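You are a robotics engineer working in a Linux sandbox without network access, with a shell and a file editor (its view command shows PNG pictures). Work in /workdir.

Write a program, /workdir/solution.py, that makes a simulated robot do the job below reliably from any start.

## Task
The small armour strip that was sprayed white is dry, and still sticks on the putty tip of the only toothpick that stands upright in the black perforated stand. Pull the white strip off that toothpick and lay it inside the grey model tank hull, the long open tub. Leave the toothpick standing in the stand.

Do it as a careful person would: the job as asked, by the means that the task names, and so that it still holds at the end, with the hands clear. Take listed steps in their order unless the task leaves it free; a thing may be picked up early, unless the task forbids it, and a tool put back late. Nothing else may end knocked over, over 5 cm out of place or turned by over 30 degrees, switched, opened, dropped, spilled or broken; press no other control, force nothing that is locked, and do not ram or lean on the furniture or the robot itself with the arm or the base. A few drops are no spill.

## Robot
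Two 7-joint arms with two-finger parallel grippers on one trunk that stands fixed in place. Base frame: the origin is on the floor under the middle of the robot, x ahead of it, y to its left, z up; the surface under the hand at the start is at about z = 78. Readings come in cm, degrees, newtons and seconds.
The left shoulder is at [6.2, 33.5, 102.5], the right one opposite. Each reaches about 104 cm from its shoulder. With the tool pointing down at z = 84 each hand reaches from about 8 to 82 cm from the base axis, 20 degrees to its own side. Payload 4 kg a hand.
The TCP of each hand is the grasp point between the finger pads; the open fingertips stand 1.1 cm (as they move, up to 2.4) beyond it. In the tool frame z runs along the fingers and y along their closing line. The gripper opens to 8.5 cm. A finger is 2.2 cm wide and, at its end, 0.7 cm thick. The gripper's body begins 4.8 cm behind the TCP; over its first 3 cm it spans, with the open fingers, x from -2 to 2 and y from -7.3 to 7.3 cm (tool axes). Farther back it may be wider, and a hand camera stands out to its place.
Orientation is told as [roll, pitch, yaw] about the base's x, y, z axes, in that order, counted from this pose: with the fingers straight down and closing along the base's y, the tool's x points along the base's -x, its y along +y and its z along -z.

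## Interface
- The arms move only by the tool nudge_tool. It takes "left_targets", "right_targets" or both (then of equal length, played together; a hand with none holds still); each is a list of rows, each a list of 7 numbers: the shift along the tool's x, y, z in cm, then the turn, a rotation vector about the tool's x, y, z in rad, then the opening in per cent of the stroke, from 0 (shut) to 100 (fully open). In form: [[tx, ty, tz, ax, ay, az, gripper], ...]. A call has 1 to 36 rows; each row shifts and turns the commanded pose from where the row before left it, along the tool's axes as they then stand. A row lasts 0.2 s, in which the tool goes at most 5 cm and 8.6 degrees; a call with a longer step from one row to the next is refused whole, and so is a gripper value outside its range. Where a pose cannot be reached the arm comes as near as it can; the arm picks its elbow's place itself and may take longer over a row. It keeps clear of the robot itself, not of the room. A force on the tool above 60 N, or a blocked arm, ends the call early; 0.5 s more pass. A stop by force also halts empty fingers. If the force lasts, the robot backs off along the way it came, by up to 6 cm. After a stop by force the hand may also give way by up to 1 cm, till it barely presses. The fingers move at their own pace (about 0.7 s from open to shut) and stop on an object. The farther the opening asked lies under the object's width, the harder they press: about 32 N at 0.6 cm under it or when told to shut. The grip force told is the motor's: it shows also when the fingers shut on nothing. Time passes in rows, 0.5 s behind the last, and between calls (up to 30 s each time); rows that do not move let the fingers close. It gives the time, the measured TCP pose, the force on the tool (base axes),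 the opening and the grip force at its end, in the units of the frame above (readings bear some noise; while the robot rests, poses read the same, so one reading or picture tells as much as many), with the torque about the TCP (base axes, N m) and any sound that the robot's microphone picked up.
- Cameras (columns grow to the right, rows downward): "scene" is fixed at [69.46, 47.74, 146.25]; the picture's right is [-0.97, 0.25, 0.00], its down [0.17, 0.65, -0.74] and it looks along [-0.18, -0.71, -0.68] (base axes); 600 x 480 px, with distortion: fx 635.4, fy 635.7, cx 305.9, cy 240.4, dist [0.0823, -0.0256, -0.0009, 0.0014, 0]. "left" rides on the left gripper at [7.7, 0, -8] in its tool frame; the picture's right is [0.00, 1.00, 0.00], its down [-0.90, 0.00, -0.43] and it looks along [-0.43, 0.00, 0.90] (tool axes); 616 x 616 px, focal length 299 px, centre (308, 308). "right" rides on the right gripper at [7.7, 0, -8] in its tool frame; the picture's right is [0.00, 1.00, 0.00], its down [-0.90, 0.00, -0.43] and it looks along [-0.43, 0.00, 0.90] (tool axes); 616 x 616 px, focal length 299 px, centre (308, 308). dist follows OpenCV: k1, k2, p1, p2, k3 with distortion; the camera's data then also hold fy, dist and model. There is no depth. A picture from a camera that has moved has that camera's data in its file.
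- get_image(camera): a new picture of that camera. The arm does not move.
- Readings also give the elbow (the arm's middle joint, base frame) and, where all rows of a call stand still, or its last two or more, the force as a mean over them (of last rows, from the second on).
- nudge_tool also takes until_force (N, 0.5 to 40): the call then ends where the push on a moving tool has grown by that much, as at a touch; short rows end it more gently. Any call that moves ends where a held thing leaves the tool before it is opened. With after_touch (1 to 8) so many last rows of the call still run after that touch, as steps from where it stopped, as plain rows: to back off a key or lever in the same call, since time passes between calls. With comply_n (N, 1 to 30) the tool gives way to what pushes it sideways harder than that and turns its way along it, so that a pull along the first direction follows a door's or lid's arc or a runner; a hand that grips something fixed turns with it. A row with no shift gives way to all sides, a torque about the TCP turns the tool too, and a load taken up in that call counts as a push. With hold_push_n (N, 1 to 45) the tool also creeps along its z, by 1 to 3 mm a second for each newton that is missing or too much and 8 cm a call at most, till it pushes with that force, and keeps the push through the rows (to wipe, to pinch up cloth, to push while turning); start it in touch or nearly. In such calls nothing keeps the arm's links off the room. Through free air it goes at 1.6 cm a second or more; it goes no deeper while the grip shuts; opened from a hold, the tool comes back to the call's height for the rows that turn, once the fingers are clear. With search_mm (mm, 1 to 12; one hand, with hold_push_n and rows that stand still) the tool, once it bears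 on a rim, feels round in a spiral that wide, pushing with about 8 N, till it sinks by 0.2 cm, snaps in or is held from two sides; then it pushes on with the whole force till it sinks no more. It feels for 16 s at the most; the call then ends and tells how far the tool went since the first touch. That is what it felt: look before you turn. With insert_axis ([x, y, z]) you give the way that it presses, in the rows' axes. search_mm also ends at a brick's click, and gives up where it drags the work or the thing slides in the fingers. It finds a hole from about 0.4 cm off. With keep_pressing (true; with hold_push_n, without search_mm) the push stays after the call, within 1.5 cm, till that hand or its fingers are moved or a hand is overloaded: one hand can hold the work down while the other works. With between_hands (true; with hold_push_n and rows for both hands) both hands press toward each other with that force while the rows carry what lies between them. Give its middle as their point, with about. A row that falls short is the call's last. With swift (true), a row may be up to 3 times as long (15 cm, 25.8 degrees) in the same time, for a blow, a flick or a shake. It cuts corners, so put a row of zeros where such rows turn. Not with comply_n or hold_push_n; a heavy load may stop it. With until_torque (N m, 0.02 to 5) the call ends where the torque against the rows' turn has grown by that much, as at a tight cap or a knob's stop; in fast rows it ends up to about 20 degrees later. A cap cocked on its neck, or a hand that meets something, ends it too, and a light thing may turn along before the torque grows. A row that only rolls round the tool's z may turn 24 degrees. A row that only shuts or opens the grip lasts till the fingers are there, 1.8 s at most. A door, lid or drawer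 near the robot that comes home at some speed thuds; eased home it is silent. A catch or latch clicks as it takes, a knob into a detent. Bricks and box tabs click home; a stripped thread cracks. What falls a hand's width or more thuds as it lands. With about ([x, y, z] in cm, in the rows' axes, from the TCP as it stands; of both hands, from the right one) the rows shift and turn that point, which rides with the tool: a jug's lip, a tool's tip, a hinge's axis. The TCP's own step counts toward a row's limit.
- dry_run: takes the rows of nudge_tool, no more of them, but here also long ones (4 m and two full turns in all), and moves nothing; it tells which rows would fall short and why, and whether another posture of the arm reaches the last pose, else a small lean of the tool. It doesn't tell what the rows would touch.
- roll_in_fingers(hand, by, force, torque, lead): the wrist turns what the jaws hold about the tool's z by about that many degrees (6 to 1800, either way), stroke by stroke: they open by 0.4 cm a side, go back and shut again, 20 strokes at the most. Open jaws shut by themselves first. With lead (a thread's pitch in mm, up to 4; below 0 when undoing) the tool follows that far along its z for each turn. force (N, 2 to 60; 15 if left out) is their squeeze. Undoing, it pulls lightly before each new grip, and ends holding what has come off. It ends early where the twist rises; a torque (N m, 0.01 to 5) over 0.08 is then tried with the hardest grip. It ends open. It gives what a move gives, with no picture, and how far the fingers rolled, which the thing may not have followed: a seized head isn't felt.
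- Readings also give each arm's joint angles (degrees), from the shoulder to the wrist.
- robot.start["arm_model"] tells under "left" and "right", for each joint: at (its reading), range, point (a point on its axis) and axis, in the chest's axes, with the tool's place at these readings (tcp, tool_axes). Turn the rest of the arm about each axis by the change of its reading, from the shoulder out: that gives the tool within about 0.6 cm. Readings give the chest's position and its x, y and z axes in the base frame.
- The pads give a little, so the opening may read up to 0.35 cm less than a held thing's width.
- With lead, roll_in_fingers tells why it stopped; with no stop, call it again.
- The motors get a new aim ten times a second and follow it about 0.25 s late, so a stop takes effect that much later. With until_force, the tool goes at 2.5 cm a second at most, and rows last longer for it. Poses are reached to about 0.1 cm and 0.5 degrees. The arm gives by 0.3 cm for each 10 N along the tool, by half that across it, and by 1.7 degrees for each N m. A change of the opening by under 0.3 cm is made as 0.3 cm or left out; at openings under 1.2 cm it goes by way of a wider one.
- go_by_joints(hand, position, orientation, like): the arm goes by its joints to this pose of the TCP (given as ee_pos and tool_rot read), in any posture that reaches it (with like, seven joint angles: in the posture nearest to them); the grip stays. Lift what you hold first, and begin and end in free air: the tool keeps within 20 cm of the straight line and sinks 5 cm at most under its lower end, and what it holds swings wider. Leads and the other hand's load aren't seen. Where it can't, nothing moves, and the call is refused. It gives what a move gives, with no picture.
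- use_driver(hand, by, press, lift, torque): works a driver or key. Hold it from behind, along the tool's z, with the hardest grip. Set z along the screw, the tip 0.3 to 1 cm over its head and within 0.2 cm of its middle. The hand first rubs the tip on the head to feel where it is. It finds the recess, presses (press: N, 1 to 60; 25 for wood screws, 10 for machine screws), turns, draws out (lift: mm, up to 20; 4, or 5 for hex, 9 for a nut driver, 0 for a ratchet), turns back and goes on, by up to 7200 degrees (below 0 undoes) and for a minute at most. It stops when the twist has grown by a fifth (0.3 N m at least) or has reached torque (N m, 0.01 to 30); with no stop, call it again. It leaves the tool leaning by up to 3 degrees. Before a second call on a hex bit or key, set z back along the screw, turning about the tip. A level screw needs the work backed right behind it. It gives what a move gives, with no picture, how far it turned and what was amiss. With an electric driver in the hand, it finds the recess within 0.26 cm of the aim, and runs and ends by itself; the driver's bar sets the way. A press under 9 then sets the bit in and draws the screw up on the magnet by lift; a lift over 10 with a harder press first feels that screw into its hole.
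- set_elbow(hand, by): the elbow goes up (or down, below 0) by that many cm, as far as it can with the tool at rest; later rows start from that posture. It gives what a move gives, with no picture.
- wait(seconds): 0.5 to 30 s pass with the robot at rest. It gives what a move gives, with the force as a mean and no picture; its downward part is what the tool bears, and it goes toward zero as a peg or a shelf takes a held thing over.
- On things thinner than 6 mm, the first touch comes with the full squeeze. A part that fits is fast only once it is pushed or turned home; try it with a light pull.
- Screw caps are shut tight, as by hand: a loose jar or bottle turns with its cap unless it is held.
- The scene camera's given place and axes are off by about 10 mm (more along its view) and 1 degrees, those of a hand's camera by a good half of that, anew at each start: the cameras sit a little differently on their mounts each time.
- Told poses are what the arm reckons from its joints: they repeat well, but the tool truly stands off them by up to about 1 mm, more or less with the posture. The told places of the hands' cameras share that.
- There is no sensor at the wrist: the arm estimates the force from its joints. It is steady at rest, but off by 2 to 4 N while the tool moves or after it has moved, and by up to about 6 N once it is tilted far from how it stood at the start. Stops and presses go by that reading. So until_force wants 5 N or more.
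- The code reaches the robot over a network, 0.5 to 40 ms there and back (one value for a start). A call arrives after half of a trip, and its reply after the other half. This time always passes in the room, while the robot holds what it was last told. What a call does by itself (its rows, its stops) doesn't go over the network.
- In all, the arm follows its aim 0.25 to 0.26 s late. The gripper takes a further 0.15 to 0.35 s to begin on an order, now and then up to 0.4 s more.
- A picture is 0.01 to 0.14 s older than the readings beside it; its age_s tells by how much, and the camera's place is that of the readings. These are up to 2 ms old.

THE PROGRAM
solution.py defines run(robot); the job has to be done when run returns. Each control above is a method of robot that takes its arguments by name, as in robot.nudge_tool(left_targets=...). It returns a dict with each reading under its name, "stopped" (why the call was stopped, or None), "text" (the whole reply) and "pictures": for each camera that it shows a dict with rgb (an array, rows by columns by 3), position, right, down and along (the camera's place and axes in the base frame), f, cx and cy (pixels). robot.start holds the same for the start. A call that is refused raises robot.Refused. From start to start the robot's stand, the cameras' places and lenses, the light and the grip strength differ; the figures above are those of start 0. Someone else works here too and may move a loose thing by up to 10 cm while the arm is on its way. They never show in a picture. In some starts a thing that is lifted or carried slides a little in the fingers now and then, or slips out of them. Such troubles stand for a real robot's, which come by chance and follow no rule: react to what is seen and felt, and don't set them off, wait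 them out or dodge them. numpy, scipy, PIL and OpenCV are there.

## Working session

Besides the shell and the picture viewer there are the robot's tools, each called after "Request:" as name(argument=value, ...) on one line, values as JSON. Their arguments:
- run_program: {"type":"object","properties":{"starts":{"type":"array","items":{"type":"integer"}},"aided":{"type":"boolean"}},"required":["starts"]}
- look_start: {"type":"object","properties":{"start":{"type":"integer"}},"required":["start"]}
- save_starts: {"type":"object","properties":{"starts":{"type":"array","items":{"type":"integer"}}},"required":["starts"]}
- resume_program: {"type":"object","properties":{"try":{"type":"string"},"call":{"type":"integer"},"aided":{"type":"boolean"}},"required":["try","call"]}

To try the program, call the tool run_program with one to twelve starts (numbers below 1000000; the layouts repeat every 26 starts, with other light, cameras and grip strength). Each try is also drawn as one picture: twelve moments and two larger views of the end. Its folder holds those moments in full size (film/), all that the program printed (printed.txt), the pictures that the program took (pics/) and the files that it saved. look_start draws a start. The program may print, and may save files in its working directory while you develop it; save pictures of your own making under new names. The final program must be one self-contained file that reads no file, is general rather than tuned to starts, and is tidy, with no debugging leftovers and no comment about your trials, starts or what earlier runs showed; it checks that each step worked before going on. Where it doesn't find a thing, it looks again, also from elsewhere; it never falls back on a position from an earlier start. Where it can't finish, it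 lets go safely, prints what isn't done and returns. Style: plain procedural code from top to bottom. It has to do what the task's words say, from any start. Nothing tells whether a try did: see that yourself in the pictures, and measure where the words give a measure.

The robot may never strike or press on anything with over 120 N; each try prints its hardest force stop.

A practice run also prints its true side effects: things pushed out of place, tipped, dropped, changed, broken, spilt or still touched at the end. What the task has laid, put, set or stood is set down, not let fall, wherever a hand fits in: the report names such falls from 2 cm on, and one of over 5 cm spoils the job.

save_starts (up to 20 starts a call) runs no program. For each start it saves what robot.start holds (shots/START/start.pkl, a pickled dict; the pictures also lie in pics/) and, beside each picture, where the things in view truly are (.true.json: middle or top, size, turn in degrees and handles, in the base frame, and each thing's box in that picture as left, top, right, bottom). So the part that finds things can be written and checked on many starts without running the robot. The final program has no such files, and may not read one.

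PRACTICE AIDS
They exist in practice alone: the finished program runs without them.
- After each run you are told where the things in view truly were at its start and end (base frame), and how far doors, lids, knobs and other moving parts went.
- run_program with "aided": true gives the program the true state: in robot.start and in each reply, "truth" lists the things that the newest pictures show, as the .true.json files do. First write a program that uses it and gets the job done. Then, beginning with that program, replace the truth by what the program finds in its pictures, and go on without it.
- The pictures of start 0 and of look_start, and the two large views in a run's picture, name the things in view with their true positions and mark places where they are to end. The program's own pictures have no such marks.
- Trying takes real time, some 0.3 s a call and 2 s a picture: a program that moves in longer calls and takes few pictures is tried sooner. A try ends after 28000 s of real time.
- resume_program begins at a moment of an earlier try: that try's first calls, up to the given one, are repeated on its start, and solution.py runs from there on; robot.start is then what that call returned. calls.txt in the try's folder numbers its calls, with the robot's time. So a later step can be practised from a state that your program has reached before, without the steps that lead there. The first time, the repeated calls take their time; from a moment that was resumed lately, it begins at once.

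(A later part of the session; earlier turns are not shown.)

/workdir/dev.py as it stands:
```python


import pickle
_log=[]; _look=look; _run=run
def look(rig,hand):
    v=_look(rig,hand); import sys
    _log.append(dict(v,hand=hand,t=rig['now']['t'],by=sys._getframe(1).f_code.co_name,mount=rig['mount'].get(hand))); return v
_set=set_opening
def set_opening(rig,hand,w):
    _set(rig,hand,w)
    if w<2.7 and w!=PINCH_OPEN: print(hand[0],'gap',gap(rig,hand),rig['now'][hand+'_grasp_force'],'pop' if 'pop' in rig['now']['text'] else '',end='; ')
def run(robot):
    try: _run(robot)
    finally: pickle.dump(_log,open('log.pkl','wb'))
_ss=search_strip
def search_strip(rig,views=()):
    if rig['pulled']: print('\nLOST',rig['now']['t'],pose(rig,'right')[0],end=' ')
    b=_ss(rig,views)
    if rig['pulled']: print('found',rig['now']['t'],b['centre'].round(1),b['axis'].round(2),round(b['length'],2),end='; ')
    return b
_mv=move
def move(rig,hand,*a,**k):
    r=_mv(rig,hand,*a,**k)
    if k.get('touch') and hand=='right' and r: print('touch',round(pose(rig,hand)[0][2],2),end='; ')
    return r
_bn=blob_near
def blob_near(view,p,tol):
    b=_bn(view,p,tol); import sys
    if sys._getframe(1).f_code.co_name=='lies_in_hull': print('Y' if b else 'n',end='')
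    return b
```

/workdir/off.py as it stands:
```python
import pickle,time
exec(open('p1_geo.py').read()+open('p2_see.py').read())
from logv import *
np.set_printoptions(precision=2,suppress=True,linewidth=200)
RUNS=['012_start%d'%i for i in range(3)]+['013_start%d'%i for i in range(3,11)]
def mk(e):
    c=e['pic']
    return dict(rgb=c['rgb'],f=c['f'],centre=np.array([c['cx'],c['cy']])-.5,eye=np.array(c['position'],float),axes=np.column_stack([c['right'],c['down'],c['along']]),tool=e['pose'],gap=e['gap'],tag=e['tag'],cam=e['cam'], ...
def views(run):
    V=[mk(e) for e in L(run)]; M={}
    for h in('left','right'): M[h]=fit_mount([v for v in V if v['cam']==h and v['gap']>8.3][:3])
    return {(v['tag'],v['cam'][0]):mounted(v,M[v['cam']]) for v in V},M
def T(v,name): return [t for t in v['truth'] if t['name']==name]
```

```bash
cd /workdir && ls && wc -l p1_geo.py p2_see.py p3_do.py dev.py vox.py && cat p1_geo.py p2_see.py
```

```text
cal.pkl
cal.py
cams.py
dev.py
e1.py
e2.py
e3.py
e4.py
e5.py
e6.py
e7.py
e8.py
e9.py
good_v1.py
good_v2.py
kin.py
lib.py
logv.py
m1.png
m2.png
m3.png
m4.png
mont.py
off.py
p1_geo.py
p2_see.py
p3_do.py
pics
runs
shots
solution.py
start0
summ.py
summ2.py
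t1.py
views.pkl
vox.py
x1.py
x2.py
x3.py
x4.py
zoom.py
   95 p1_geo.py
  301 p2_see.py
  433 p3_do.py
   30 dev.py
   49 vox.py
  908 total
import contextlib
import itertools

import cv2
import numpy as np
from scipy.ndimage import map_coordinates
from scipy.optimize import least_squares
from scipy.spatial.transform import Rotation

# Lengths are in cm and angles in degrees, in the base frame unless said otherwise.
UP = np.array([0.0, 0.0, 1.0])
TABLE = 78.0
SHOULDER = {"left": np.array([6.2, 33.5, 102.5]), "right": np.array([6.2, -33.5, 102.5])}
WRIST_BEHIND_TCP = 31.0
WRIST_REACH = 71.0
STROKE = 8.5

STRIP_LENGTH = 2.8
HULL_LENGTH, HULL_WIDTH, HULL_HEIGHT = 17.2, 5.4, 3.0
STAND_HEIGHT = 1.6

# The TCP's height for looking round, for crossing over tall things and for carrying the strip.
LOOKOUT_HEIGHT, CROSSING_HEIGHT, CARRY_HEIGHT = 106.0, 102.0, 92.0
# Places (x, y) from which each hand scans its side of the table, and its yaw there.
LOOKOUTS = {"left": [(53, 16), (50, 24), (54, 8), (44, 14), (54, 32)],
            "right": [(58, -30), (58, -18), (56, -6), (48, 6), (38, -4), (36, -18), (36, -32), (44, -44),
                      (58, -42), (68, -30), (66, -18), (60, -4), (50, 16)]}
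LOOKOUT_YAW = {"left": 0, "right": -90}
LEFT_REST = (34, 42)

HOVER = 5.5                          # over the place of setting down or picking up
GRIP_DEPTH, PINCH_DEPTH = 1.85, 1.7  # how far beyond the TCP the strip and the toothpick are held
SQUEEZED = STRIP_LENGTH - 0.33       # the opening asked for to hold the strip by its ends
PINCH_OPEN = 2.0
TOUCH = 6.0                          # N

# Edges of an open finger pad in the tool frame, y counted from the pad's inner face:
# start, end, a direction towards the brighter side, number of sample points.
PAD_EDGES = [
    ((1.1, 0.175, -2.43), (1.1, 0.175, 0.6), (0, 1, 0), 12),
    ((1.1, 0.69, -2.43), (1.1, 0.69, -0.5), (0, -1, 0), 8),
    ((1.1, 0.3, -2.63), (1.1, 0.57, -2.63), (0, 0, 1), 5),
    ((1.1, 0.03, 0.8), (1.1, 0.14, 0.8), (0, 0, 1), 3),
    ((0.7, 0.01, 1.09), (-0.8, 0.01, 1.09), (0, 0, 1), 10),
    ((-1.07, 0.01, 0.3), (-1.07, 0.01, -1.6), (-1, 0, 0), 8),
]


class Unfinished(Exception):
    """Raised with the reason why the job cannot go on."""


class Slipped(Exception):
    """Raised when the strip has left the fingers."""


# ---------------------------------------------------------------- geometry

def unit(vector):
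    return np.asarray(vector, float) / np.linalg.norm(vector)


def turn(axis, degrees):
    return Rotation.from_rotvec(unit(axis) * np.radians(degrees)).as_matrix()


def tool_axes(roll=0.0, pitch=0.0, yaw=0.0):
    """The tool's axes, as columns, for an orientation as the robot tells it."""
    return Rotation.from_euler("xyz", [roll, pitch, yaw], degrees=True).as_matrix() @ np.diag([-1.0, 1.0, -1.0])


def frame(z, x):
    """Axes with this z, and with an x as near to the given one as can be."""
    z = unit(z)
    x = unit(x - z * (x @ z))
    return np.column_stack([x, np.cross(z, x), z])


def in_reach(hand, position, axes):
    return np.linalg.norm(position - WRIST_BEHIND_TCP * axes[:, 2] - SHOULDER[hand]) < WRIST_REACH


def leaned(hand, position, axes):
    """The axes, leaned towards the shoulder just as far as the reach demands."""
    hinge = np.cross(UP, SHOULDER[hand] - position)
    for angle in range(0, 60, 2):
        if in_reach(hand, position, turn(hinge, angle) @ axes):
            break
    return turn(hinge, angle) @ axes


def fingertip(gap):
    """How far the fingertips stand beyond the TCP at this opening."""
    return np.interp(gap, [0.0, 2.8, 4.5, 6.5, STROKE], [2.4, 2.35, 2.17, 1.75, 1.1])


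# ---------------------------------------------------------------- cameras

def project(view, points):
    local = (np.asarray(points, float) - view["eye"]) @ view["axes"]
    return local[..., :2] / np.maximum(local[..., 2:], 1e-3) * view["f"] + view["centre"]


def ray(view, pixel):
    return unit(view["axes"] @ np.append((pixel - view["centre"]) / view["f"], 1.0))


def at_height(view, pixel, z):
    direction = ray(view, pixel)
    return view["eye"] + direction * (z - view["eye"][2]) / direction[2]


def sample(image, pixels):
    return map_coordinates(image, [pixels[..., 1], pixels[..., 0]], order=1, mode="nearest")


def mounted(view, mount):
    """The view with its camera placed by a mount, which is a place and axes in the tool frame."""
    position, axes = view["tool"]
    return dict(view, eye=position + axes @ mount[0], axes=axes @ mount[1])


def fit_mount(views):
    """Find the camera's true mount from the open finger pads; None if they don't fit.

    The pictures are averaged, which keeps the pads sharp and fades what lies behind them.
    """
    first = views[0]
    position, axes = first["tool"]
    told_eye, told_axes = axes.T @ (first["eye"] - position), axes.T @ first["axes"]

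    def camera(change):
        return dict(first, eye=told_eye + change[:3], axes=told_axes @ Rotation.from_rotvec(change[3:]).as_matrix())

    points, normals = [], []
    for side, (start, end, brighter, count) in itertools.product((-1, 1), PAD_EDGES):
        edge = (np.linspace(start, end, count) + [0, first["gap"] / 2, 0]) * [1, side, 1]
        a, b, c = project(camera(np.zeros(6)), [edge[0], edge[-1], edge[0] + np.multiply(brighter, [0.1, 0.1 * side, 0.1])])
        normal = unit([b[1] - a[1], a[0] - b[0]])
        points.extend(edge)
        normals.extend([normal * np.sign(normal @ (c - a))] * count)
    points, normals = np.array(points), np.array(normals)

    log_grey = np.mean([np.log(view["rgb"] + 12.0).mean(2) for view in views], 0)
    soft = cv2.GaussianBlur(log_grey, (0, 0), 1.2)
    across, along = np.arange(-1.3, 1.31, 0.1), np.arange(-2.0, 2.01, 0.1)
    shifts = np.stack(np.meshgrid(across, across, along), -1).reshape(-1, 1, 3)
    pixels = project(camera(np.zeros(6)), points - shifts)
    contrast = sample(soft, pixels + 2 * normals) - sample(soft, pixels - 2 * normals)
    change = np.append(shifts[np.clip(contrast, -0.3, 0.6).mean(1).argmax(), 0], np.zeros(3))

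    sharp = cv2.GaussianBlur(np.exp(log_grey), (0, 0), 0.7)
    for width in (3.0, 2.0):
        offsets = np.arange(-width, width + 0.01, 0.1)[:, None, None]
        pixels = project(camera(change), points) + offsets * normals
        steepest = (sample(sharp, pixels + 0.8 * normals) - sample(sharp, pixels - 0.8 * normals)).argmax(0)
        found = pixels[steepest, np.arange(len(points))]

        def misses(trial):
            return ((project(camera(trial), points) - found) * normals).sum(1)

        change = least_squares(lambda trial: np.r_[misses(trial) / 0.3, trial[:3] / 0.5, trial[3:] / 0.006],
                               change, loss="soft_l1").x
    if np.percentile(abs(misses(change)), 80) > 0.8:
        return None
    return camera(change)["eye"], camera(change)["axes"]


def clear_of_hand(view):
    """A mask of the pixels that the hand's own fingers and body don't cover."""
    position, axes = view["tool"]
    half, tip = view["gap"] / 2, fingertip(view["gap"])
    mask = np.ones(view["rgb"].shape[:2], np.uint8)
    boxes = [(2.2, -7.3, 7.3, -7.5, -5.5)]
    for side in (-1, 1):
        boxes.append((1.2, side * (half - 0.1), side * (half + 1.3), tip - 4.5, tip + 0.1))
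        boxes.append((1.7, side * (half - 0.1), side * (half + 2.8), -7.5, tip - 3.9))
        boxes.append((1.5, side * (half + 1.0), side * (half + 4.5), -7.5, tip - 6.5))
    for x, y0, y1, z0, z1 in boxes:
        corners = np.array(list(itertools.product((-x, x), (y0, y1), (z0, z1))))
        cv2.fillConvexPoly(mask, cv2.convexHull(project(view, position + corners @ axes.T).astype(np.int32)), 0)
    return mask


# ---------------------------------------------------------------- finding things

def white_blobs(view):
    """The outlines of all small, oblong, white patches that stand out from their surroundings."""
    if "blobs" in view:
        return view["blobs"]
    rgb = cv2.GaussianBlur(view["rgb"].astype(np.float32), (0, 0), 0.6)
    white, brightest = rgb.min(2), rgb.max(2)
    blobs = []
    for level in range(50, 250, 10):
        for contour in cv2.findContours((white > level).astype(np.uint8), cv2.RETR_LIST, cv2.CHAIN_APPROX_NONE)[0]:
            if not 20 < len(contour) < 300 or cv2.contourArea(contour, True) > 0:
                continue
            middle, sides, _ = cv2.minAreaRect(contour)
            short, long = np.sort(sides) + 1
            if not 1.4 < long / short < 8 or cv2.contourArea(contour) < 0.68 * sides[0] * sides[1]:
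                continue
            outline = contour[:, 0].astype(float)
            outward = (outline - middle) / np.maximum(np.linalg.norm(outline - middle, axis=1, keepdims=True), 1e-6)
            inner = (outline + 2 * np.array(middle)) / 3
            inside, around = np.median(sample(white, inner)), np.median(sample(white, outline + 6 * outward))
            if inside < around + 20 or inside < 0.7 * np.median(sample(brightest, inner)):
                continue
            off_middle = abs((level - around) / (inside - around) - 0.45)
            if off_middle < 0.3:
                blobs.append(dict(outline=outline, middle=np.array(middle), length=long, off_middle=off_middle))
    kept = []
    for blob in sorted(blobs, key=lambda blob: blob["off_middle"]):
        if all(np.linalg.norm(blob["middle"] - other["middle"]) > 0.25 * blob["length"] for other in kept):
            kept.append(blob)
    view["blobs"] = kept
    return kept


def blob_near(view, point, tolerance):
    """The white blob of the strip's size that is seen nearest to a point, or None."""
    scale = view["f"] / ((point - view["eye"]) @ view["axes"][:, 2])
    pixel = project(view, point)
    near = [blob for blob in white_blobs(view) if np.linalg.norm(blob["middle"] - pixel) < tolerance * scale
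            and 0.55 < blob["length"] / scale / STRIP_LENGTH < 1.5]
    return min(near, key=lambda blob: np.linalg.norm(blob["middle"] - pixel), default=None)


def meeting_point(sightings):
    """The point nearest to the sight lines of some (view, blob) pairs, and its greatest distance from them."""
    across = [np.eye(3) - np.outer(*[ray(view, blob["middle"])] * 2) for view, blob in sightings]
    eyes = [view["eye"] for view, _ in sightings]
    point = np.linalg.lstsq(sum(across), sum(a @ eye for a, eye in zip(across, eyes)), rcond=None)[0]
    return point, max(np.linalg.norm(a @ (point - eye)) for a, eye in zip(across, eyes))


def fit_strip(sightings):
    """Fit a short bar to the outlines in two or more (view, blob) pairs."""
    angles = np.linspace(0, 2 * np.pi, 24, endpoint=False)
    circle = np.column_stack([np.cos(angles), np.sin(angles)])
    extents = [(blob["outline"] @ circle.T).max(0) + 0.4 for _, blob in sightings]

    def misses(bar):
        section = bar[6] * circle @ frame(bar[3:6], UP)[:, :2].T
        corners = bar[:3] + np.vstack([section + bar[3:6], section - bar[3:6]])
        return np.concatenate([((project(view, corners) @ circle.T).max(0) - extent)
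                               * np.linalg.norm(bar[:3] - view["eye"]) / view["f"]
                               for (view, _), extent in zip(sightings, extents)])

    centre = meeting_point(sightings)[0]
    view, blob = sightings[0]
    lengthwise = np.linalg.svd(blob["outline"] - blob["middle"], full_matrices=False)[2][0]
    half = unit(at_height(view, blob["middle"] + lengthwise, centre[2]) - at_height(view, blob["middle"], centre[2]))
    bar = least_squares(misses, np.r_[centre, half * STRIP_LENGTH / 2, 0.4]).x
    return dict(centre=bar[:3], axis=unit(bar[3:6]), length=2 * np.linalg.norm(bar[3:6]), width=2 * abs(bar[6]),
                misfit=np.sqrt(np.mean(misses(bar) ** 2)), sightings=sightings)


def is_strip(bar):
    return (abs(bar["length"] - STRIP_LENGTH) < 0.5 and 0.4 < bar["width"] < 1.2 and abs(bar["axis"][2]) < 0.6
            and bar["misfit"] < 0.15)


def white_bars(views):
    """All white things of the strip's shape that two of the views agree on, the best fit first."""
    bars = []
    for first, second in itertools.combinations(views, 2):
        if np.linalg.norm(first["eye"] - second["eye"]) < 6:
            continue
        for one, other in itertools.product(white_blobs(first), white_blobs(second)):
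            sightings = [(first, one), (second, other)]
            point, miss = meeting_point(sightings)
            if miss > 0.25 or not TABLE - 1.5 < point[2] < TABLE + 12:
                continue
            if all(1.5 < blob["length"] * ((point - view["eye"]) @ view["axes"][:, 2]) / view["f"] < 5 for view, blob in sightings):
                bars.append(fit_strip(sightings))
    return sorted(filter(is_strip, bars), key=lambda bar: bar["misfit"])


def is_over_stand(views, point):
    """Whether some view shows a dark, colourless plate with a regular grid of holes near under the point."""
    offsets = (np.arange(64) - 31.5) * 0.1
    x, y = np.meshgrid(point[0] + offsets, point[1] + offsets)
    plate = np.stack([x, y, np.full_like(x, TABLE + STAND_HEIGHT)], -1)
    frequency = np.hypot(*np.meshgrid(*[np.fft.fftfreq(64, 0.1)] * 2))
    for view in views:
        pixels = project(view, plate).astype(np.float32)
        rgb = cv2.remap(view["rgb"], pixels, None, cv2.INTER_LINEAR).astype(np.float32)
        dark = (rgb.max(2) < 190) & (np.ptp(rgb, axis=2) < 0.3 * rgb.max(2) + 8)
        dark &= cv2.remap(clear_of_hand(view), pixels, None, cv2.INTER_NEAREST) > 0
        if dark.mean() < 0.5:
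            continue
        grey = np.log(rgb.mean(2) + 10)
        texture = np.clip(grey - cv2.medianBlur(grey, 5), -0.3, 0.3) * dark
        spectrum = abs(np.fft.fft2(texture * np.outer(*[np.hanning(64)] * 2)))
        if spectrum[(frequency > 1.2) & (frequency < 2.5)].max() > 28:
            return True
    return False


def shows_something_pale(views, point):
    """Whether most of the views that have the point in sight show something paler there than around it."""
    angles = np.linspace(0, 2 * np.pi, 16, endpoint=False)
    circle = np.column_stack([np.cos(angles), np.sin(angles), np.zeros(16)])
    votes = []
    for view in views:
        inner, ring = project(view, point + 0.3 * circle), project(view, point + 2.0 * circle)
        if map_coordinates(clear_of_hand(view), ring.T[::-1], order=0).all():
            white = view["rgb"].min(2).astype(np.float32)
            votes.append(np.percentile(sample(white, inner), 75) > 1.15 * np.median(sample(white, ring)) + 20)
    return len(votes) > 0 and np.mean(votes) >= 0.5


def toothpick_plane(view, top, foot, slack):
    """The normal of the plane through the camera and a thin brown line near top-foot; None if there is none."""
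    rgb = cv2.GaussianBlur(view["rgb"].astype(np.float32), (0, 0), 1.2)
    brown = np.clip((rgb[..., 0] - rgb[..., 2]) / (rgb[..., 0] + rgb[..., 2] + 20), 0, None)
    a, b = project(view, [top, foot])
    across = unit([b[1] - a[1], a[0] - b[0]])
    scale = view["f"] / ((top - view["eye"]) @ view["axes"][:, 2])
    shifts = np.arange(-slack * scale, slack * scale, 0.5)
    shift_a, shift_b = (grid.reshape(-1, 1, 1) for grid in np.meshgrid(shifts, shifts))
    share = np.linspace(0, 1, 25)[:, None]
    pixels = (a + shift_a * across) * (1 - share) + (b + shift_b * across) * share
    beside = (0.15 * scale + 2.5) * across
    ridge = sample(brown, pixels) - np.maximum(sample(brown, pixels + beside), sample(brown, pixels - beside))
    score = np.clip(ridge, 0, None).mean(1)
    if score.max() < 0.04:
        return None
    line = pixels[score.argmax()]
    return unit(np.cross(ray(view, line[0]), ray(view, line[-1])))


def fit_toothpick(views, strip):
    """The toothpick under the strip, from two views: its point nearest the strip's middle, and its upward direction."""
    centre = strip["centre"]
    up = unit(UP - strip["axis"] * strip["axis"][2])
    foot = centre - up * (centre[2] - TABLE - STAND_HEIGHT) / up[2]
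    normals = [toothpick_plane(view, centre - up, foot, 1.8) for view in views]
    if any(normal is None for normal in normals):
        return None
    direction = unit(np.cross(*normals))
    direction *= np.sign(direction[2])
    top = np.linalg.solve([*normals, direction], [*(n @ view["eye"] for n, view in zip(normals, views)), direction @ centre])
    if direction[2] < np.cos(np.radians(30)) or np.linalg.norm(top - centre) > STRIP_LENGTH / 2:
        return None
    return dict(top=top, up=direction)


def find_hull(views, around, radius):
    """The hull as a grey rectangle within radius of a point: its middle and lengthwise direction; or None.

    Only the tub's own plan is grey both in a top view at the rim's height and in one at the table's.
    """
    step = 0.15
    offsets = np.arange(-radius - HULL_LENGTH / 2 - 2, radius + HULL_LENGTH / 2 + 2, step)
    x, y = np.meshgrid(around[0] + offsets, around[1] + offsets)
    total, count = np.zeros(x.shape, np.float32), np.zeros(x.shape, np.float32)
    for view in views:
        rgb = cv2.GaussianBlur(view["rgb"].astype(np.float32), (0, 0), 0.7)
        grey = np.clip(np.minimum((rgb.min(2) / (rgb.max(2) + 1) - 0.62) / 0.08, rgb.max(2) / 10 - 4), -1, 1)
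        seen, value = 1, 1
        for z in (TABLE + 0.4, TABLE + HULL_HEIGHT):
            pixels = project(view, np.stack([x, y, np.full_like(x, z)], -1)).astype(np.float32)
            seen = seen * cv2.remap(clear_of_hand(view), pixels, None, cv2.INTER_NEAREST)
            value = np.minimum(value, cv2.remap(grey, pixels, None, cv2.INTER_LINEAR))
        total += seen * value
        count += seen
    layers = np.dstack([total / np.maximum(count, 1), count > 0])
    near = (np.hypot(x - around[0], y - around[1]) < radius).astype(np.uint8)

    def match(angle):
        matrix = cv2.getRotationMatrix2D((len(offsets) / 2, len(offsets) / 2), angle, 1)
        turned = cv2.warpAffine(layers, matrix, x.shape)

        def greyness(length, width, along=0.0, across=0.0):
            size = int(length / step) | 1, int(width / step) | 1
            mean = cv2.boxFilter(turned, -1, size, borderType=cv2.BORDER_CONSTANT)
            return np.roll(mean[..., 0] / np.maximum(mean[..., 1], 0.6), (round(across / step), round(along / step)), (0, 1))

        sides = [greyness(HULL_LENGTH, 1.2, across=sign * (HULL_WIDTH / 2 + 0.6)) for sign in (-1, 1)]
        ends = [greyness(1.2, HULL_WIDTH, along=sign * (HULL_LENGTH / 2 + 0.6)) for sign in (-1, 1)]
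        scores = greyness(HULL_LENGTH, HULL_WIDTH) - 0.4 * np.maximum(*sides) - 0.2 * sum(sides) - 0.1 * sum(ends)
        _, score, _, spot = cv2.minMaxLoc(scores, near)
        return (score, angle, *cv2.invertAffineTransform(matrix) @ [*spot, 1])

    angle = max(match(angle) for angle in range(0, 180, 5))[1]
    score, angle, *spot = max(match(angle + change) for change in np.arange(-3, 3.1, 0.5))
    if score < 1.15:
        return None
    return dict(centre=np.append(around[:2] + offsets[0] + np.array(spot) * step, TABLE), axis=turn(UP, angle)[:, 0])


def is_inside(hull, point):
    offset = (point - hull["centre"]) * [1, 1, 0]
    along = offset @ hull["axis"]
    return abs(along) < HULL_LENGTH / 2 - 1 and np.linalg.norm(offset - along * hull["axis"]) < HULL_WIDTH / 2 - 0.2
```

```bash
cd /workdir && cat p3_do.py dev.py vox.py
```

```text
# ---------------------------------------------------------------- moving and looking
# A rig is a dict of the robot, its latest readings and what has been learned in this run.

def pose(rig, hand):
    return np.array(rig["now"][hand + "_ee_pos"], float), tool_axes(*rig["now"][hand + "_tool_rot"])


def gap(rig, hand):
    return rig["now"][hand + "_finger_gap"]


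def holds_strip(rig):
    return rig["opening"]["right"] == SQUEEZED and rig["now"]["right_grasp_force"] > 1.0 and gap(rig, "right") < STRIP_LENGTH + 0.4


def send(rig, hand, steps, **options):
    """Play rows of shift and turn at the hand's present opening; the reason for a stop, or None."""
    rows = [[*map(float, step), 100 * rig["opening"][hand] / STROKE] for step in steps]
    for first in range(0, len(rows), 36):
        rig["now"] = rig["robot"].nudge_tool(**{hand + "_targets": rows[first:first + 36]}, **options)
        if rig["now"]["stopped"]:
            break
    return rig["now"]["stopped"]


def move(rig, hand, target, axes=None, step=3.0, touch=None):
    """Go straight to a pose, or with touch only till that force is felt; whether something was touched."""
    position, present = pose(rig, hand)
    rotation = Rotation.from_matrix(present.T @ (present if axes is None else axes)).as_rotvec()
    shift = present.T @ (target - position)
    count = int(max(np.linalg.norm(shift) / step, np.degrees(np.linalg.norm(rotation)) / 7)) + 1
    steps = [[*Rotation.from_rotvec(-rotation * k / count).apply(shift / count), *rotation / count] for k in range(count)]
    stopped = send(rig, hand, steps + [np.zeros(6)], **({"until_force": touch} if touch else {}))
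    if stopped and "left the tool" in stopped:
        if hand == "right":
            raise Slipped()
        return move(rig, hand, target, axes, step, touch)
    if stopped and not touch:
        raise Unfinished(f"the {hand} arm was stopped ({stopped})")
    if not stopped and np.linalg.norm(pose(rig, hand)[0] - target) > 1.0:
        raise Unfinished(f"the {hand} hand can't reach {np.round(target, 1)}")
    return bool(stopped)


def move_leaning(rig, hand, target, axes, **options):
    return move(rig, hand, target, leaned(hand, target, axes), **options)


def set_opening(rig, hand, width):
    rig["opening"][hand] = width
    send(rig, hand, [np.zeros(6)] * 4)


def back_out(rig, hand, distance):
    position, axes = pose(rig, hand)
    move(rig, hand, position - distance * axes[:, 2], step=1.0)


def rise(rig, hand, height):
    position, axes = pose(rig, hand)
    if position[2] < height - 0.5:
        move_leaning(rig, hand, np.append(position[:2], height), axes)


def go_to_lookout(rig, hand, x, y):
    move_leaning(rig, hand, np.array([x, y, LOOKOUT_HEIGHT]), tool_axes(yaw=LOOKOUT_YAW[hand]))


def as_view(rig, hand, picture):
    return dict(rgb=picture["rgb"], f=picture["f"], centre=np.array([picture["cx"], picture["cy"]]) - 0.5,
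                eye=np.array(picture["position"], float),
                axes=np.column_stack([picture["right"], picture["down"], picture["along"]]),
                tool=pose(rig, hand), gap=gap(rig, hand))


def look(rig, hand):
    view = as_view(rig, hand, rig["robot"].get_image(camera=hand)["pictures"][hand])
    return mounted(view, rig["mount"][hand]) if hand in rig["mount"] else view


# ---------------------------------------------------------------- surveying the table

def calibrate(rig, hand):
    """Find the hand camera's true mount; the views taken for it."""
    views = [as_view(rig, hand, rig["robot"].start["pictures"][hand])] if gap(rig, hand) > STROKE - 0.1 else []
    for spot in LOOKOUTS[hand][:5]:
        go_to_lookout(rig, hand, *spot)
        views.append(look(rig, hand))
        mount = fit_mount(views) if len(views) >= 3 else None
        if mount:
            rig["mount"][hand] = mount
            views = [mounted(view, mount) for view in views]
            rig["first views"] += views
            return views
    raise Unfinished(f"the {hand} camera doesn't show its finger pads clearly")


def search_hull(rig, views=()):
    """Find the hull with the left camera, from one lookout after another, and rest the left hand."""
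    middle = np.array([62.0, 5.0])
    hull = find_hull(views, middle, 35) if views else None
    for spot in LOOKOUTS["left"]:
        if hull:
            break
        go_to_lookout(rig, "left", *spot)
        hull = find_hull([look(rig, "left")], middle, 35)
    go_to_lookout(rig, "left", *LEFT_REST)
    if not hull:
        raise Unfinished("the tank hull wasn't found")
    return hull


def is_raised(strip):
    return strip["centre"][2] > TABLE + STAND_HEIGHT + 3


def search_strip(rig, views=()):
    """Find the strip with the right camera, from one lookout after another.

    It is on its toothpick over the stand or, once pulled, may lie where nothing pale was at first.
    """
    views, spots = list(views), list(LOOKOUTS["right"])
    while True:
        for bar in white_bars(views[-3:]):
            if is_raised(bar):
                if is_over_stand(views[-3:], bar["centre"]):
                    return bar
            elif (rig["pulled"] and not shows_something_pale(rig["first views"], bar["centre"])
                  and all(np.linalg.norm(bar["centre"] - other) > 2 for other in rig["ruled out"])):
                return bar
        if not spots:
            raise Unfinished("the white strip wasn't found")
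        go_to_lookout(rig, "right", *spots.pop(0))
        views.append(look(rig, "right"))


# ---------------------------------------------------------------- taking the strip off the toothpick

def leftward(strip, up):
    """The direction square to the strip and to up that points to the left arm's side."""
    side = unit(np.cross(up, strip["axis"]))
    return side * np.sign(side[1])


def grasp_pose(strip, toothpick):
    """The right hand's pose that takes the strip by its ends, slanted so that the left hand has room under it."""
    up = unit(toothpick["up"] - strip["axis"] * (strip["axis"] @ toothpick["up"]))
    slant = np.radians(35)
    axes = frame(leftward(strip, up) * np.sin(slant) - up * np.cos(slant), up)
    return strip["centre"] - GRIP_DEPTH * axes[:, 2], axes


def grip_on_toothpick(rig, strip):
    """Measure the strip and its toothpick from close by and grip the strip; both, or None if it didn't work."""
    views = []
    for swing in (35, -35):
        side = turn(UP, swing) @ leftward(strip, UP)
        position = strip["centre"] + 5 * UP + 4 * side
        if not views:
            move_leaning(rig, "right", np.append(position[:2], CROSSING_HEIGHT), frame(-UP, side))
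        if move_leaning(rig, "right", position, frame(-UP, side), touch=2 * TOUCH):
            return None
        views.append(look(rig, "right"))
    sightings = [(view, blob_near(view, strip["centre"], 1.5)) for view in views]
    if any(blob is None for _, blob in sightings):
        return None
    strip = dict(fit_strip(sightings), axis=strip["axis"])
    toothpick = fit_toothpick(views, strip) if is_strip(strip) else None
    if not toothpick:
        return None

    position, axes = grasp_pose(strip, toothpick)
    move(rig, "right", position - 4 * axes[:, 2] + 2 * UP, axes)
    rig["opening"]["right"] = STRIP_LENGTH + 1.6
    move(rig, "right", position - 3 * axes[:, 2], axes)
    view = look(rig, "right")
    blob = blob_near(view, strip["centre"], 0.5)
    strip = fit_strip(sightings + [(view, blob)]) if blob else None
    if not strip or not is_strip(strip):
        return None

    move(rig, "right", *grasp_pose(strip, toothpick), step=1.0)
    set_opening(rig, "right", SQUEEZED)
    return (strip, toothpick) if holds_strip(rig) else None


def pinch_pose(strip, toothpick):
    """The left hand's pose that pinches the toothpick between the stand and the strip."""
    up, slant = toothpick["up"], np.radians(28)
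    for swing in range(46):
        axes = frame(-turn(up, swing) @ leftward(strip, up) * np.cos(slant) - up * np.sin(slant), up)
        position = toothpick["top"] - 2.7 * up - PINCH_DEPTH * axes[:, 2]
        if in_reach("left", position, axes):
            return position, axes
    raise Unfinished("the toothpick is out of the left hand's reach")


def sight_toothpick(rig, toothpick, slack):
    """The left camera's place and the normal of the plane in which it sees the toothpick, or None for that."""
    view = look(rig, "left")
    top, up = toothpick["top"], toothpick["up"]
    foot = top - up * (top[2] - TABLE - STAND_HEIGHT - 0.2) / up[2]
    return view["eye"], toothpick_plane(view, top - 1.2 * up, foot, slack)


def pinch_toothpick(rig, toothpick, position, axes):
    """Line the left fingers up with the toothpick by sight and pinch it."""
    for distance in (4.0, 5.5, 7.0):
        move(rig, "left", position - distance * axes[:, 2], axes, step=1.0)
        eye, normal = sight_toothpick(rig, toothpick, 0.9)
        if normal is None:
            continue
        sideways = normal @ (eye - position - PINCH_DEPTH * axes[:, 2]) / (normal @ axes[:, 1])
        aim = position + sideways * axes[:, 1]
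        move(rig, "left", aim - 3 * axes[:, 2], axes, step=1.0)
        if not move(rig, "left", aim, axes, step=0.5, touch=2 * TOUCH):
            set_opening(rig, "left", 0.0)
            if 0.08 < gap(rig, "left") < 0.5:
                return
            set_opening(rig, "left", PINCH_OPEN)
    raise Unfinished("the left hand couldn't get hold of the toothpick")


def pull_off(rig, strip, toothpick):
    """Hold the toothpick down with the left hand, pull the strip off with the right, and take the left hand away."""
    position, axes = pinch_pose(strip, toothpick)
    route = [(np.array([52.0, 8.0, LOOKOUT_HEIGHT]), tool_axes(yaw=80)),
             (np.array([position[0] - 12, position[1] + 22, LOOKOUT_HEIGHT - 2]), axes),
             (position - 14 * axes[:, 2] + 10 * UP, axes),
             (position - 7 * axes[:, 2], axes)]
    rig["opening"]["left"] = PINCH_OPEN
    for waypoint in route:
        move(rig, "left", *waypoint)
    pinch_toothpick(rig, toothpick, position, axes)

    rig["pulled"] = True
    gripped = pose(rig, "right")[0]
    with contextlib.suppress(Slipped):
        move(rig, "right", gripped + 0.7 * toothpick["up"], step=0.15)
        move(rig, "right", gripped + 3.0 * toothpick["up"], step=1.0)

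    set_opening(rig, "left", PINCH_OPEN)
    for distance in (5.0, 2.0):
        back_out(rig, "left", distance)
        rig["toothpick stands"] = sight_toothpick(rig, toothpick, 1.5)[1] is not None
        if rig["toothpick stands"]:
            break
    for waypoint in reversed(route):
        move(rig, "left", *waypoint)
    rig["opening"]["left"] = STROKE


# ---------------------------------------------------------------- picking up, carrying and laying

def downward_pose(spot, along):
    """The right hand's most upright pose that closes along a direction and has the TCP 1.4 cm behind a spot."""
    across = unit(np.cross(along, UP))
    across *= np.sign(across[0] + across[1])
    leans = sorted(itertools.product(range(-34, 35, 2), repeat=2), key=lambda lean: lean[0] ** 2 + 3 * lean[1] ** 2)
    for sideways, lengthwise in leans:
        axes = turn(np.cross(across, UP), sideways) @ turn(across, lengthwise) @ frame(-UP, across)
        position = spot - 1.4 * axes[:, 2]
        if in_reach("right", position + HOVER * UP, axes):
            return position, axes
    raise Unfinished(f"{np.round(spot, 1)} is out of the right hand's reach")


def pick_up(rig, strip):
    """Take a fallen strip by its ends from where it lies; whether that worked."""
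    position, axes = downward_pose(strip["centre"] + 0.6 * UP, strip["axis"])
    rig["opening"]["right"] = STRIP_LENGTH + 1.4
    move_leaning(rig, "right", np.append(position[:2], CROSSING_HEIGHT), axes)
    sightings = []
    for height in (2 * HOVER, HOVER):
        if move_leaning(rig, "right", position + height * UP, axes, touch=2 * TOUCH):
            return False
        view = look(rig, "right")
        sightings.append((view, blob_near(view, strip["centre"], 1.2)))
    sightings = [(view, blob) for view, blob in sightings if blob]
    strip_now = fit_strip(strip["sightings"] + sightings)
    if not sightings or not is_strip(strip_now):
        rig["ruled out"].append(strip["centre"])
        return False

    position, axes = downward_pose(strip_now["centre"] + 0.6 * UP, strip_now["axis"])
    for aside in (0.0, 0.7, -0.7):
        aim = position + aside * axes[:, 0]
        move(rig, "right", aim + 3 * UP, axes, step=1.0)
        move(rig, "right", aim - 1.2 * UP, axes, step=0.3, touch=TOUCH)
        reached = pose(rig, "right")[0]
        move(rig, "right", reached + 0.25 * UP)
        if reached[2] < position[2] + 0.3:
            set_opening(rig, "right", SQUEEZED)
            if holds_strip(rig):
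                move(rig, "right", reached + 3 * UP, step=0.5)
            return holds_strip(rig)
    return False


def laying_pose(hull):
    """The pose with the fingertips at the hull's floor, a little to the near side of its middle."""
    along = hull["axis"] * np.sign(hull["axis"] @ (hull["centre"] - SHOULDER["right"]))
    return downward_pose(hull["centre"] - 1.5 * along + 1.6 * UP, along)


def carry(rig, hull, height):
    """Raise the strip, turn the hand for laying it, and bring it up to the hull from the far side."""
    position, axes = laying_pose(hull)
    rise(rig, "right", height)
    start = pose(rig, "right")[0]
    move_leaning(rig, "right", start, axes)
    approach = position + [4.0, -8.0, 0.0] if height < CROSSING_HEIGHT else position
    move_leaning(rig, "right", np.append(approach[:2], height), axes)


def lay_in_hull(rig, hull):
    """Check the hull's place from just over it, set the strip down on its floor and let go; the hull as last seen."""
    for _ in range(5):
        position, axes = laying_pose(hull)
        move(rig, "right", position + HOVER * UP, axes)
        seen = find_hull([look(rig, "right")], hull["centre"], 13)
        if not seen:
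            rise(rig, "right", CARRY_HEIGHT + 4)
            seen = find_hull([look(rig, "right")], hull["centre"], 16)
            if not seen:
                raise Unfinished("the hull is no longer seen")
        shifted, hull = np.linalg.norm(seen["centre"] - hull["centre"]) > 1.5, seen
        if shifted:
            continue
        position, axes = laying_pose(hull)
        move(rig, "right", position + (HOVER - 1) * UP, axes)
        touched = move(rig, "right", position - 1.0 * UP, axes, step=0.4, touch=TOUCH)
        reached = pose(rig, "right")[0]
        if not holds_strip(rig):
            raise Slipped()
        if touched and reached[2] < position[2] + 1.0:
            move(rig, "right", reached + 0.15 * UP)
            set_opening(rig, "right", STRIP_LENGTH + 1.0)
            return hull
    raise Unfinished("the strip couldn't be lowered to the hull's floor")


def lies_in_hull(rig, hull):
    """Back the opened hand out, looking for the strip on the hull's floor: first in the hand's shade, then from higher up.

    Where glare turns the whole floor white, it has to do that the hull is seen around the place of letting go.
    """
    position, axes = pose(rig, "right")
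    spot = position + GRIP_DEPTH * axes[:, 2]
    seen = glare = False
    for distance in (2.5, HOVER - 2.5, 3.0):
        back_out(rig, "right", distance)
        view = look(rig, "right")
        blob = blob_near(view, spot, 2.5)
        if blob:
            spot, seen = at_height(view, blob["middle"], TABLE + 0.7), True
        floor = project(view, spot + np.outer([-3.0, -2.5, 2.5, 3.0], hull["axis"]))
        glare = glare or sample(view["rgb"].min(2).astype(np.float32), floor).max() > 225
        hull_now = find_hull([view], hull["centre"], 13) if distance > 2.5 else None
        if seen and hull_now:
            break
    return (seen or glare) and is_inside(hull_now or hull, spot)


def clear_right_hand(rig):
    """Take the empty right hand up from wherever it is, and open it."""
    set_opening(rig, "right", max(rig["opening"]["right"], STRIP_LENGTH + 1.0))
    if pose(rig, "right")[0][2] < TABLE + 8:
        back_out(rig, "right", 4.0)
    rise(rig, "right", CROSSING_HEIGHT)
    rig["opening"]["right"] = STROKE


def let_go(rig):
    """Free both hands; a strip that is being carried is first set down."""
    failures = (Unfinished, Slipped, rig["robot"].Refused)
    with contextlib.suppress(*failures):
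        if pose(rig, "left")[0][2] < CARRY_HEIGHT:
            set_opening(rig, "left", PINCH_OPEN)
            back_out(rig, "left", 6.0)
    with contextlib.suppress(*failures):
        if rig["pulled"] and holds_strip(rig):
            beside = pose(rig, "right")[0] + [0.0, 4.0, 0.0]
            move(rig, "right", beside, touch=TOUCH)
            move(rig, "right", np.append(beside[:2], TABLE + 1), step=0.5, touch=TOUCH)
    with contextlib.suppress(*failures):
        clear_right_hand(rig)


# ---------------------------------------------------------------- the job

def move_strip_to_hull(rig):
    hull = search_hull(rig, calibrate(rig, "left"))
    views = calibrate(rig, "right")
    for _ in range(6):
        with contextlib.suppress(Slipped):
            strip = search_strip(rig, views)
            if is_raised(strip):
                gripped = grip_on_toothpick(rig, strip)
                if gripped:
                    pull_off(rig, *gripped)
                    hull = search_hull(rig)
            elif rig["laid"] and is_inside(hull, strip["centre"]):
                return
            else:
                pick_up(rig, strip)
            if holds_strip(rig):
                carry(rig, hull, CARRY_HEIGHT if is_raised(strip) else CROSSING_HEIGHT)
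                hull = lay_in_hull(rig, hull)
                rig["laid"] = True
                if lies_in_hull(rig, hull):
                    rise(rig, "right", CARRY_HEIGHT)
                    return
        clear_right_hand(rig)
        views = []
    raise Unfinished("the strip couldn't be brought into the hull in six attempts")


def run(robot):
    rig = {"robot": robot, "now": robot.start, "opening": {"left": STROKE, "right": STROKE}, "mount": {},
           "first views": [], "ruled out": [], "pulled": False, "laid": False, "toothpick stands": True}
    try:
        move_strip_to_hull(rig)
        print("The strip lies in the hull.")
    except (Unfinished, robot.Refused) as reason:
        let_go(rig)
        state = ("was let go in the hull, but isn't seen there" if rig["laid"]
                 else "isn't in the hull" if rig["pulled"] else "is still on its toothpick")
        print(f"Not done: the strip {state}; {reason}.")
    if not rig["toothpick stands"]:
        print("Not done: the toothpick wasn't seen standing after the pull.")


import pickle
_log=[]; _look=look; _run=run
def look(rig,hand):
    v=_look(rig,hand); import sys
    _log.append(dict(v,hand=hand,t=rig['now']['t'],by=sys._getframe(1).f_code.co_name,mount=rig['mount'].get(hand))); return v
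_set=set_opening
def set_opening(rig,hand,w):
    _set(rig,hand,w)
    if w<2.7 and w!=PINCH_OPEN: print(hand[0],'gap',gap(rig,hand),rig['now'][hand+'_grasp_force'],'pop' if 'pop' in rig['now']['text'] else '',end='; ')
def run(robot):
    try: _run(robot)
    finally: pickle.dump(_log,open('log.pkl','wb'))
_ss=search_strip
def search_strip(rig,views=()):
    if rig['pulled']: print('\nLOST',rig['now']['t'],pose(rig,'right')[0],end=' ')
    b=_ss(rig,views)
    if rig['pulled']: print('found',rig['now']['t'],b['centre'].round(1),b['axis'].round(2),round(b['length'],2),end='; ')
    return b
_mv=move
def move(rig,hand,*a,**k):
    r=_mv(rig,hand,*a,**k)
    if k.get('touch') and hand=='right' and r: print('touch',round(pose(rig,hand)[0][2],2),end='; ')
    return r
_bn=blob_near
def blob_near(view,p,tol):
    b=_bn(view,p,tol); import sys
    if sys._getframe(1).f_code.co_name=='lies_in_hull': print('Y' if b else 'n',end='')
    return b
exec(open('/workdir/off.py').read())
from scipy.ndimage import label
def tall_things(views, around, radius=17.0, step=0.6, thr=0.15, share=0.8):
    offsets = np.arange(-radius, radius, step)
    grid = np.stack(np.meshgrid(around[0] + offsets, around[1] + offsets, np.arange(TABLE + 4, 100, step)), -1)
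    wide = np.arange(-2.2 * radius, 2.2 * radius, 0.25)
    floor = np.stack(np.meshgrid(around[0] + wide, around[1] + wide, TABLE + 0.5), -1)[:, :, 0]
    tops = []
    for view in views:
        pixels = project(view, floor).astype(np.float32)
        top = cv2.remap(np.log(cv2.morphologyEx(view['rgb'],cv2.MORPH_CLOSE,np.ones((6,6))) + np.float32(50)), pixels, None, cv2.INTER_LINEAR)
        top[cv2.remap(clear_of_hand(view), pixels, None, cv2.INTER_NEAREST) == 0] = np.nan
        tops.append(top)
    import warnings; warnings.simplefilter('ignore')
    usual = np.nanmedian(tops, 0)
    k=np.ones((3,3),np.uint8); low,high=cv2.erode(usual,k),cv2.dilate(usual,k)
    votes, count = np.zeros(grid.shape[:3]), np.zeros(grid.shape[:3])
    masks=[]
    for view, top in zip(views, tops):
        blue = top[..., 2] - top[..., 0] > 0.35
        differs = (np.maximum(top-high,low-top).max(2) > thr) & ~blue
        differs = cv2.dilate(differs.astype(np.uint8), np.ones((3, 3), np.uint8))
        masks.append(differs)
        eye = view["eye"]
        behind = eye[:2] + (grid[..., :2] - eye[:2]) * (eye[2] - TABLE - 0.5) / (eye[2] - grid[..., 2:])
        cell = ((behind - around[:2] - wide[0]) / 0.25)[..., ::-1].transpose(3, 0, 1, 2)
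        votes += map_coordinates(differs, cell, order=0)
        count += map_coordinates(np.isfinite(top[..., 0]).astype(np.uint8), cell, order=0)
    lumps = label((count >= 4) & (votes >= share * count), np.ones((3,3,3)))[0]
    return grid[(lumps>0) & (np.bincount(lumps.ravel())[lumps] >= 12)], usual, masks
def draw(pts,usual,around,radius=17.0):
    im=(np.exp(np.nan_to_num(usual,nan=3))-50).clip(0,255).astype(np.uint8)
    im=cv2.resize(im,None,fx=3,fy=3)
    for p in pts[np.argsort(pts[:,2])]:
        q=((p[:2]-around[:2]+2.2*radius)/0.25*3).astype(int)
        c=cv2.applyColorMap(np.array([[int((p[2]-80)/20*255)]],np.uint8),cv2.COLORMAP_HOT)[0,0][::-1]
        cv2.circle(im,tuple(map(int,q)),3,tuple(map(int,c)),-1)
    n=im.shape[0]; k=int(n*0.22)
    return im[k:n-k,k:n-k][::-1]
if __name__=='__main__':
    ims=[]
    for run in('027_start9','027_start11'):
        V=[v for v in L(run) if v['by']=='run']
        for around in([58,-8],[70,-24],[68,8],[48,-25]):
            around=np.array(around,float)
            near=sorted(V,key=lambda v:np.linalg.norm(v['eye'][:2]-around-[0,4]))[:6]
            t=time.time(); pts,usual,masks=tall_things(near,around); print(len(pts),time.time()-t)
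            ims.append(draw(pts,usual,around))
    sheet(ims,'m1.png',4,0.95)
```

```bash
cd /workdir && cat off.py logv.py x4.py; ls runs | tail -30; ls shots | head -50
```

```text
import pickle,time
exec(open('p1_geo.py').read()+open('p2_see.py').read())
from logv import *
np.set_printoptions(precision=2,suppress=True,linewidth=200)
RUNS=['012_start%d'%i for i in range(3)]+['013_start%d'%i for i in range(3,11)]
def mk(e):
    c=e['pic']
    return dict(rgb=c['rgb'],f=c['f'],centre=np.array([c['cx'],c['cy']])-.5,eye=np.array(c['position'],float),axes=np.column_stack([c['right'],c['down'],c['along']]),tool=e['pose'],gap=e['gap'],tag=e['tag'],cam=e['cam'],truth=e['truth'])
def views(run):
    V=[mk(e) for e in L(run)]; M={}
    for h in('left','right'): M[h]=fit_mount([v for v in V if v['cam']==h and v['gap']>8.3][:3])
    return {(v['tag'],v['cam'][0]):mounted(v,M[v['cam']]) for v in V},M
def T(v,name): return [t for t in v['truth'] if t['name']==name]
import pickle,cv2,numpy as np
def L(run): return pickle.load(open(f'runs/{run}/log.pkl','rb'))
def get(run,tag,cam=None): return [e for e in L(run) if e['tag']==tag and (cam is None or e['cam']==cam)][0]
def sheet(ims,out,cols,scale=1):
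    ims=[cv2.resize(np.ascontiguousarray(i),None,fx=scale,fy=scale,interpolation=cv2.INTER_CUBIC if scale>1 else cv2.INTER_AREA) for i in ims]
    while len(ims)%cols: ims.append(ims[0]*0)
    cv2.imwrite(out,np.vstack([np.hstack(ims[i:i+cols]) for i in range(0,len(ims),cols)])[:,:,::-1])

def run(robot):
    rig = {"robot": robot, "now": robot.start, "opening": {"left": STROKE, "right": STROKE}, "mount": {}, "first views": []}
    go_to_lookout(rig,'left',*LEFT_REST)
    calibrate(rig,'right')
    for i,x in enumerate((44,53,62,71)):
        for y in (-36,-27,-18,-9,0,9)[::1 if i%2==0 else -1]:
            move_leaning(rig,'right',np.array([x,y,103.]),tool_axes(yaw=-90)); look(rig,'right')
    pickle.dump(_log,open('log.pkl','wb'))
014_start2
015_start6
015_start9
016_start11
016_start12
016_start13
016_start14
016_start15
016_start16
016_start17
016_start9
017_start17
018_start17
019_start17
020_start17
021_start17
022_start17
023_start17
024_start17
025_start11
025_start17
025_start6
025_start9
026_start1
026_start11
026_start17
026_start6
026_start9
027_start11
027_start9
0
1
10
11
12
13
14
15
16
17
18
19
2
20
21
22
23
24
25
26
27
28
29
3
30
31
32
33
34
35
36
37
38
39
4
5
6
7
8
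9
```

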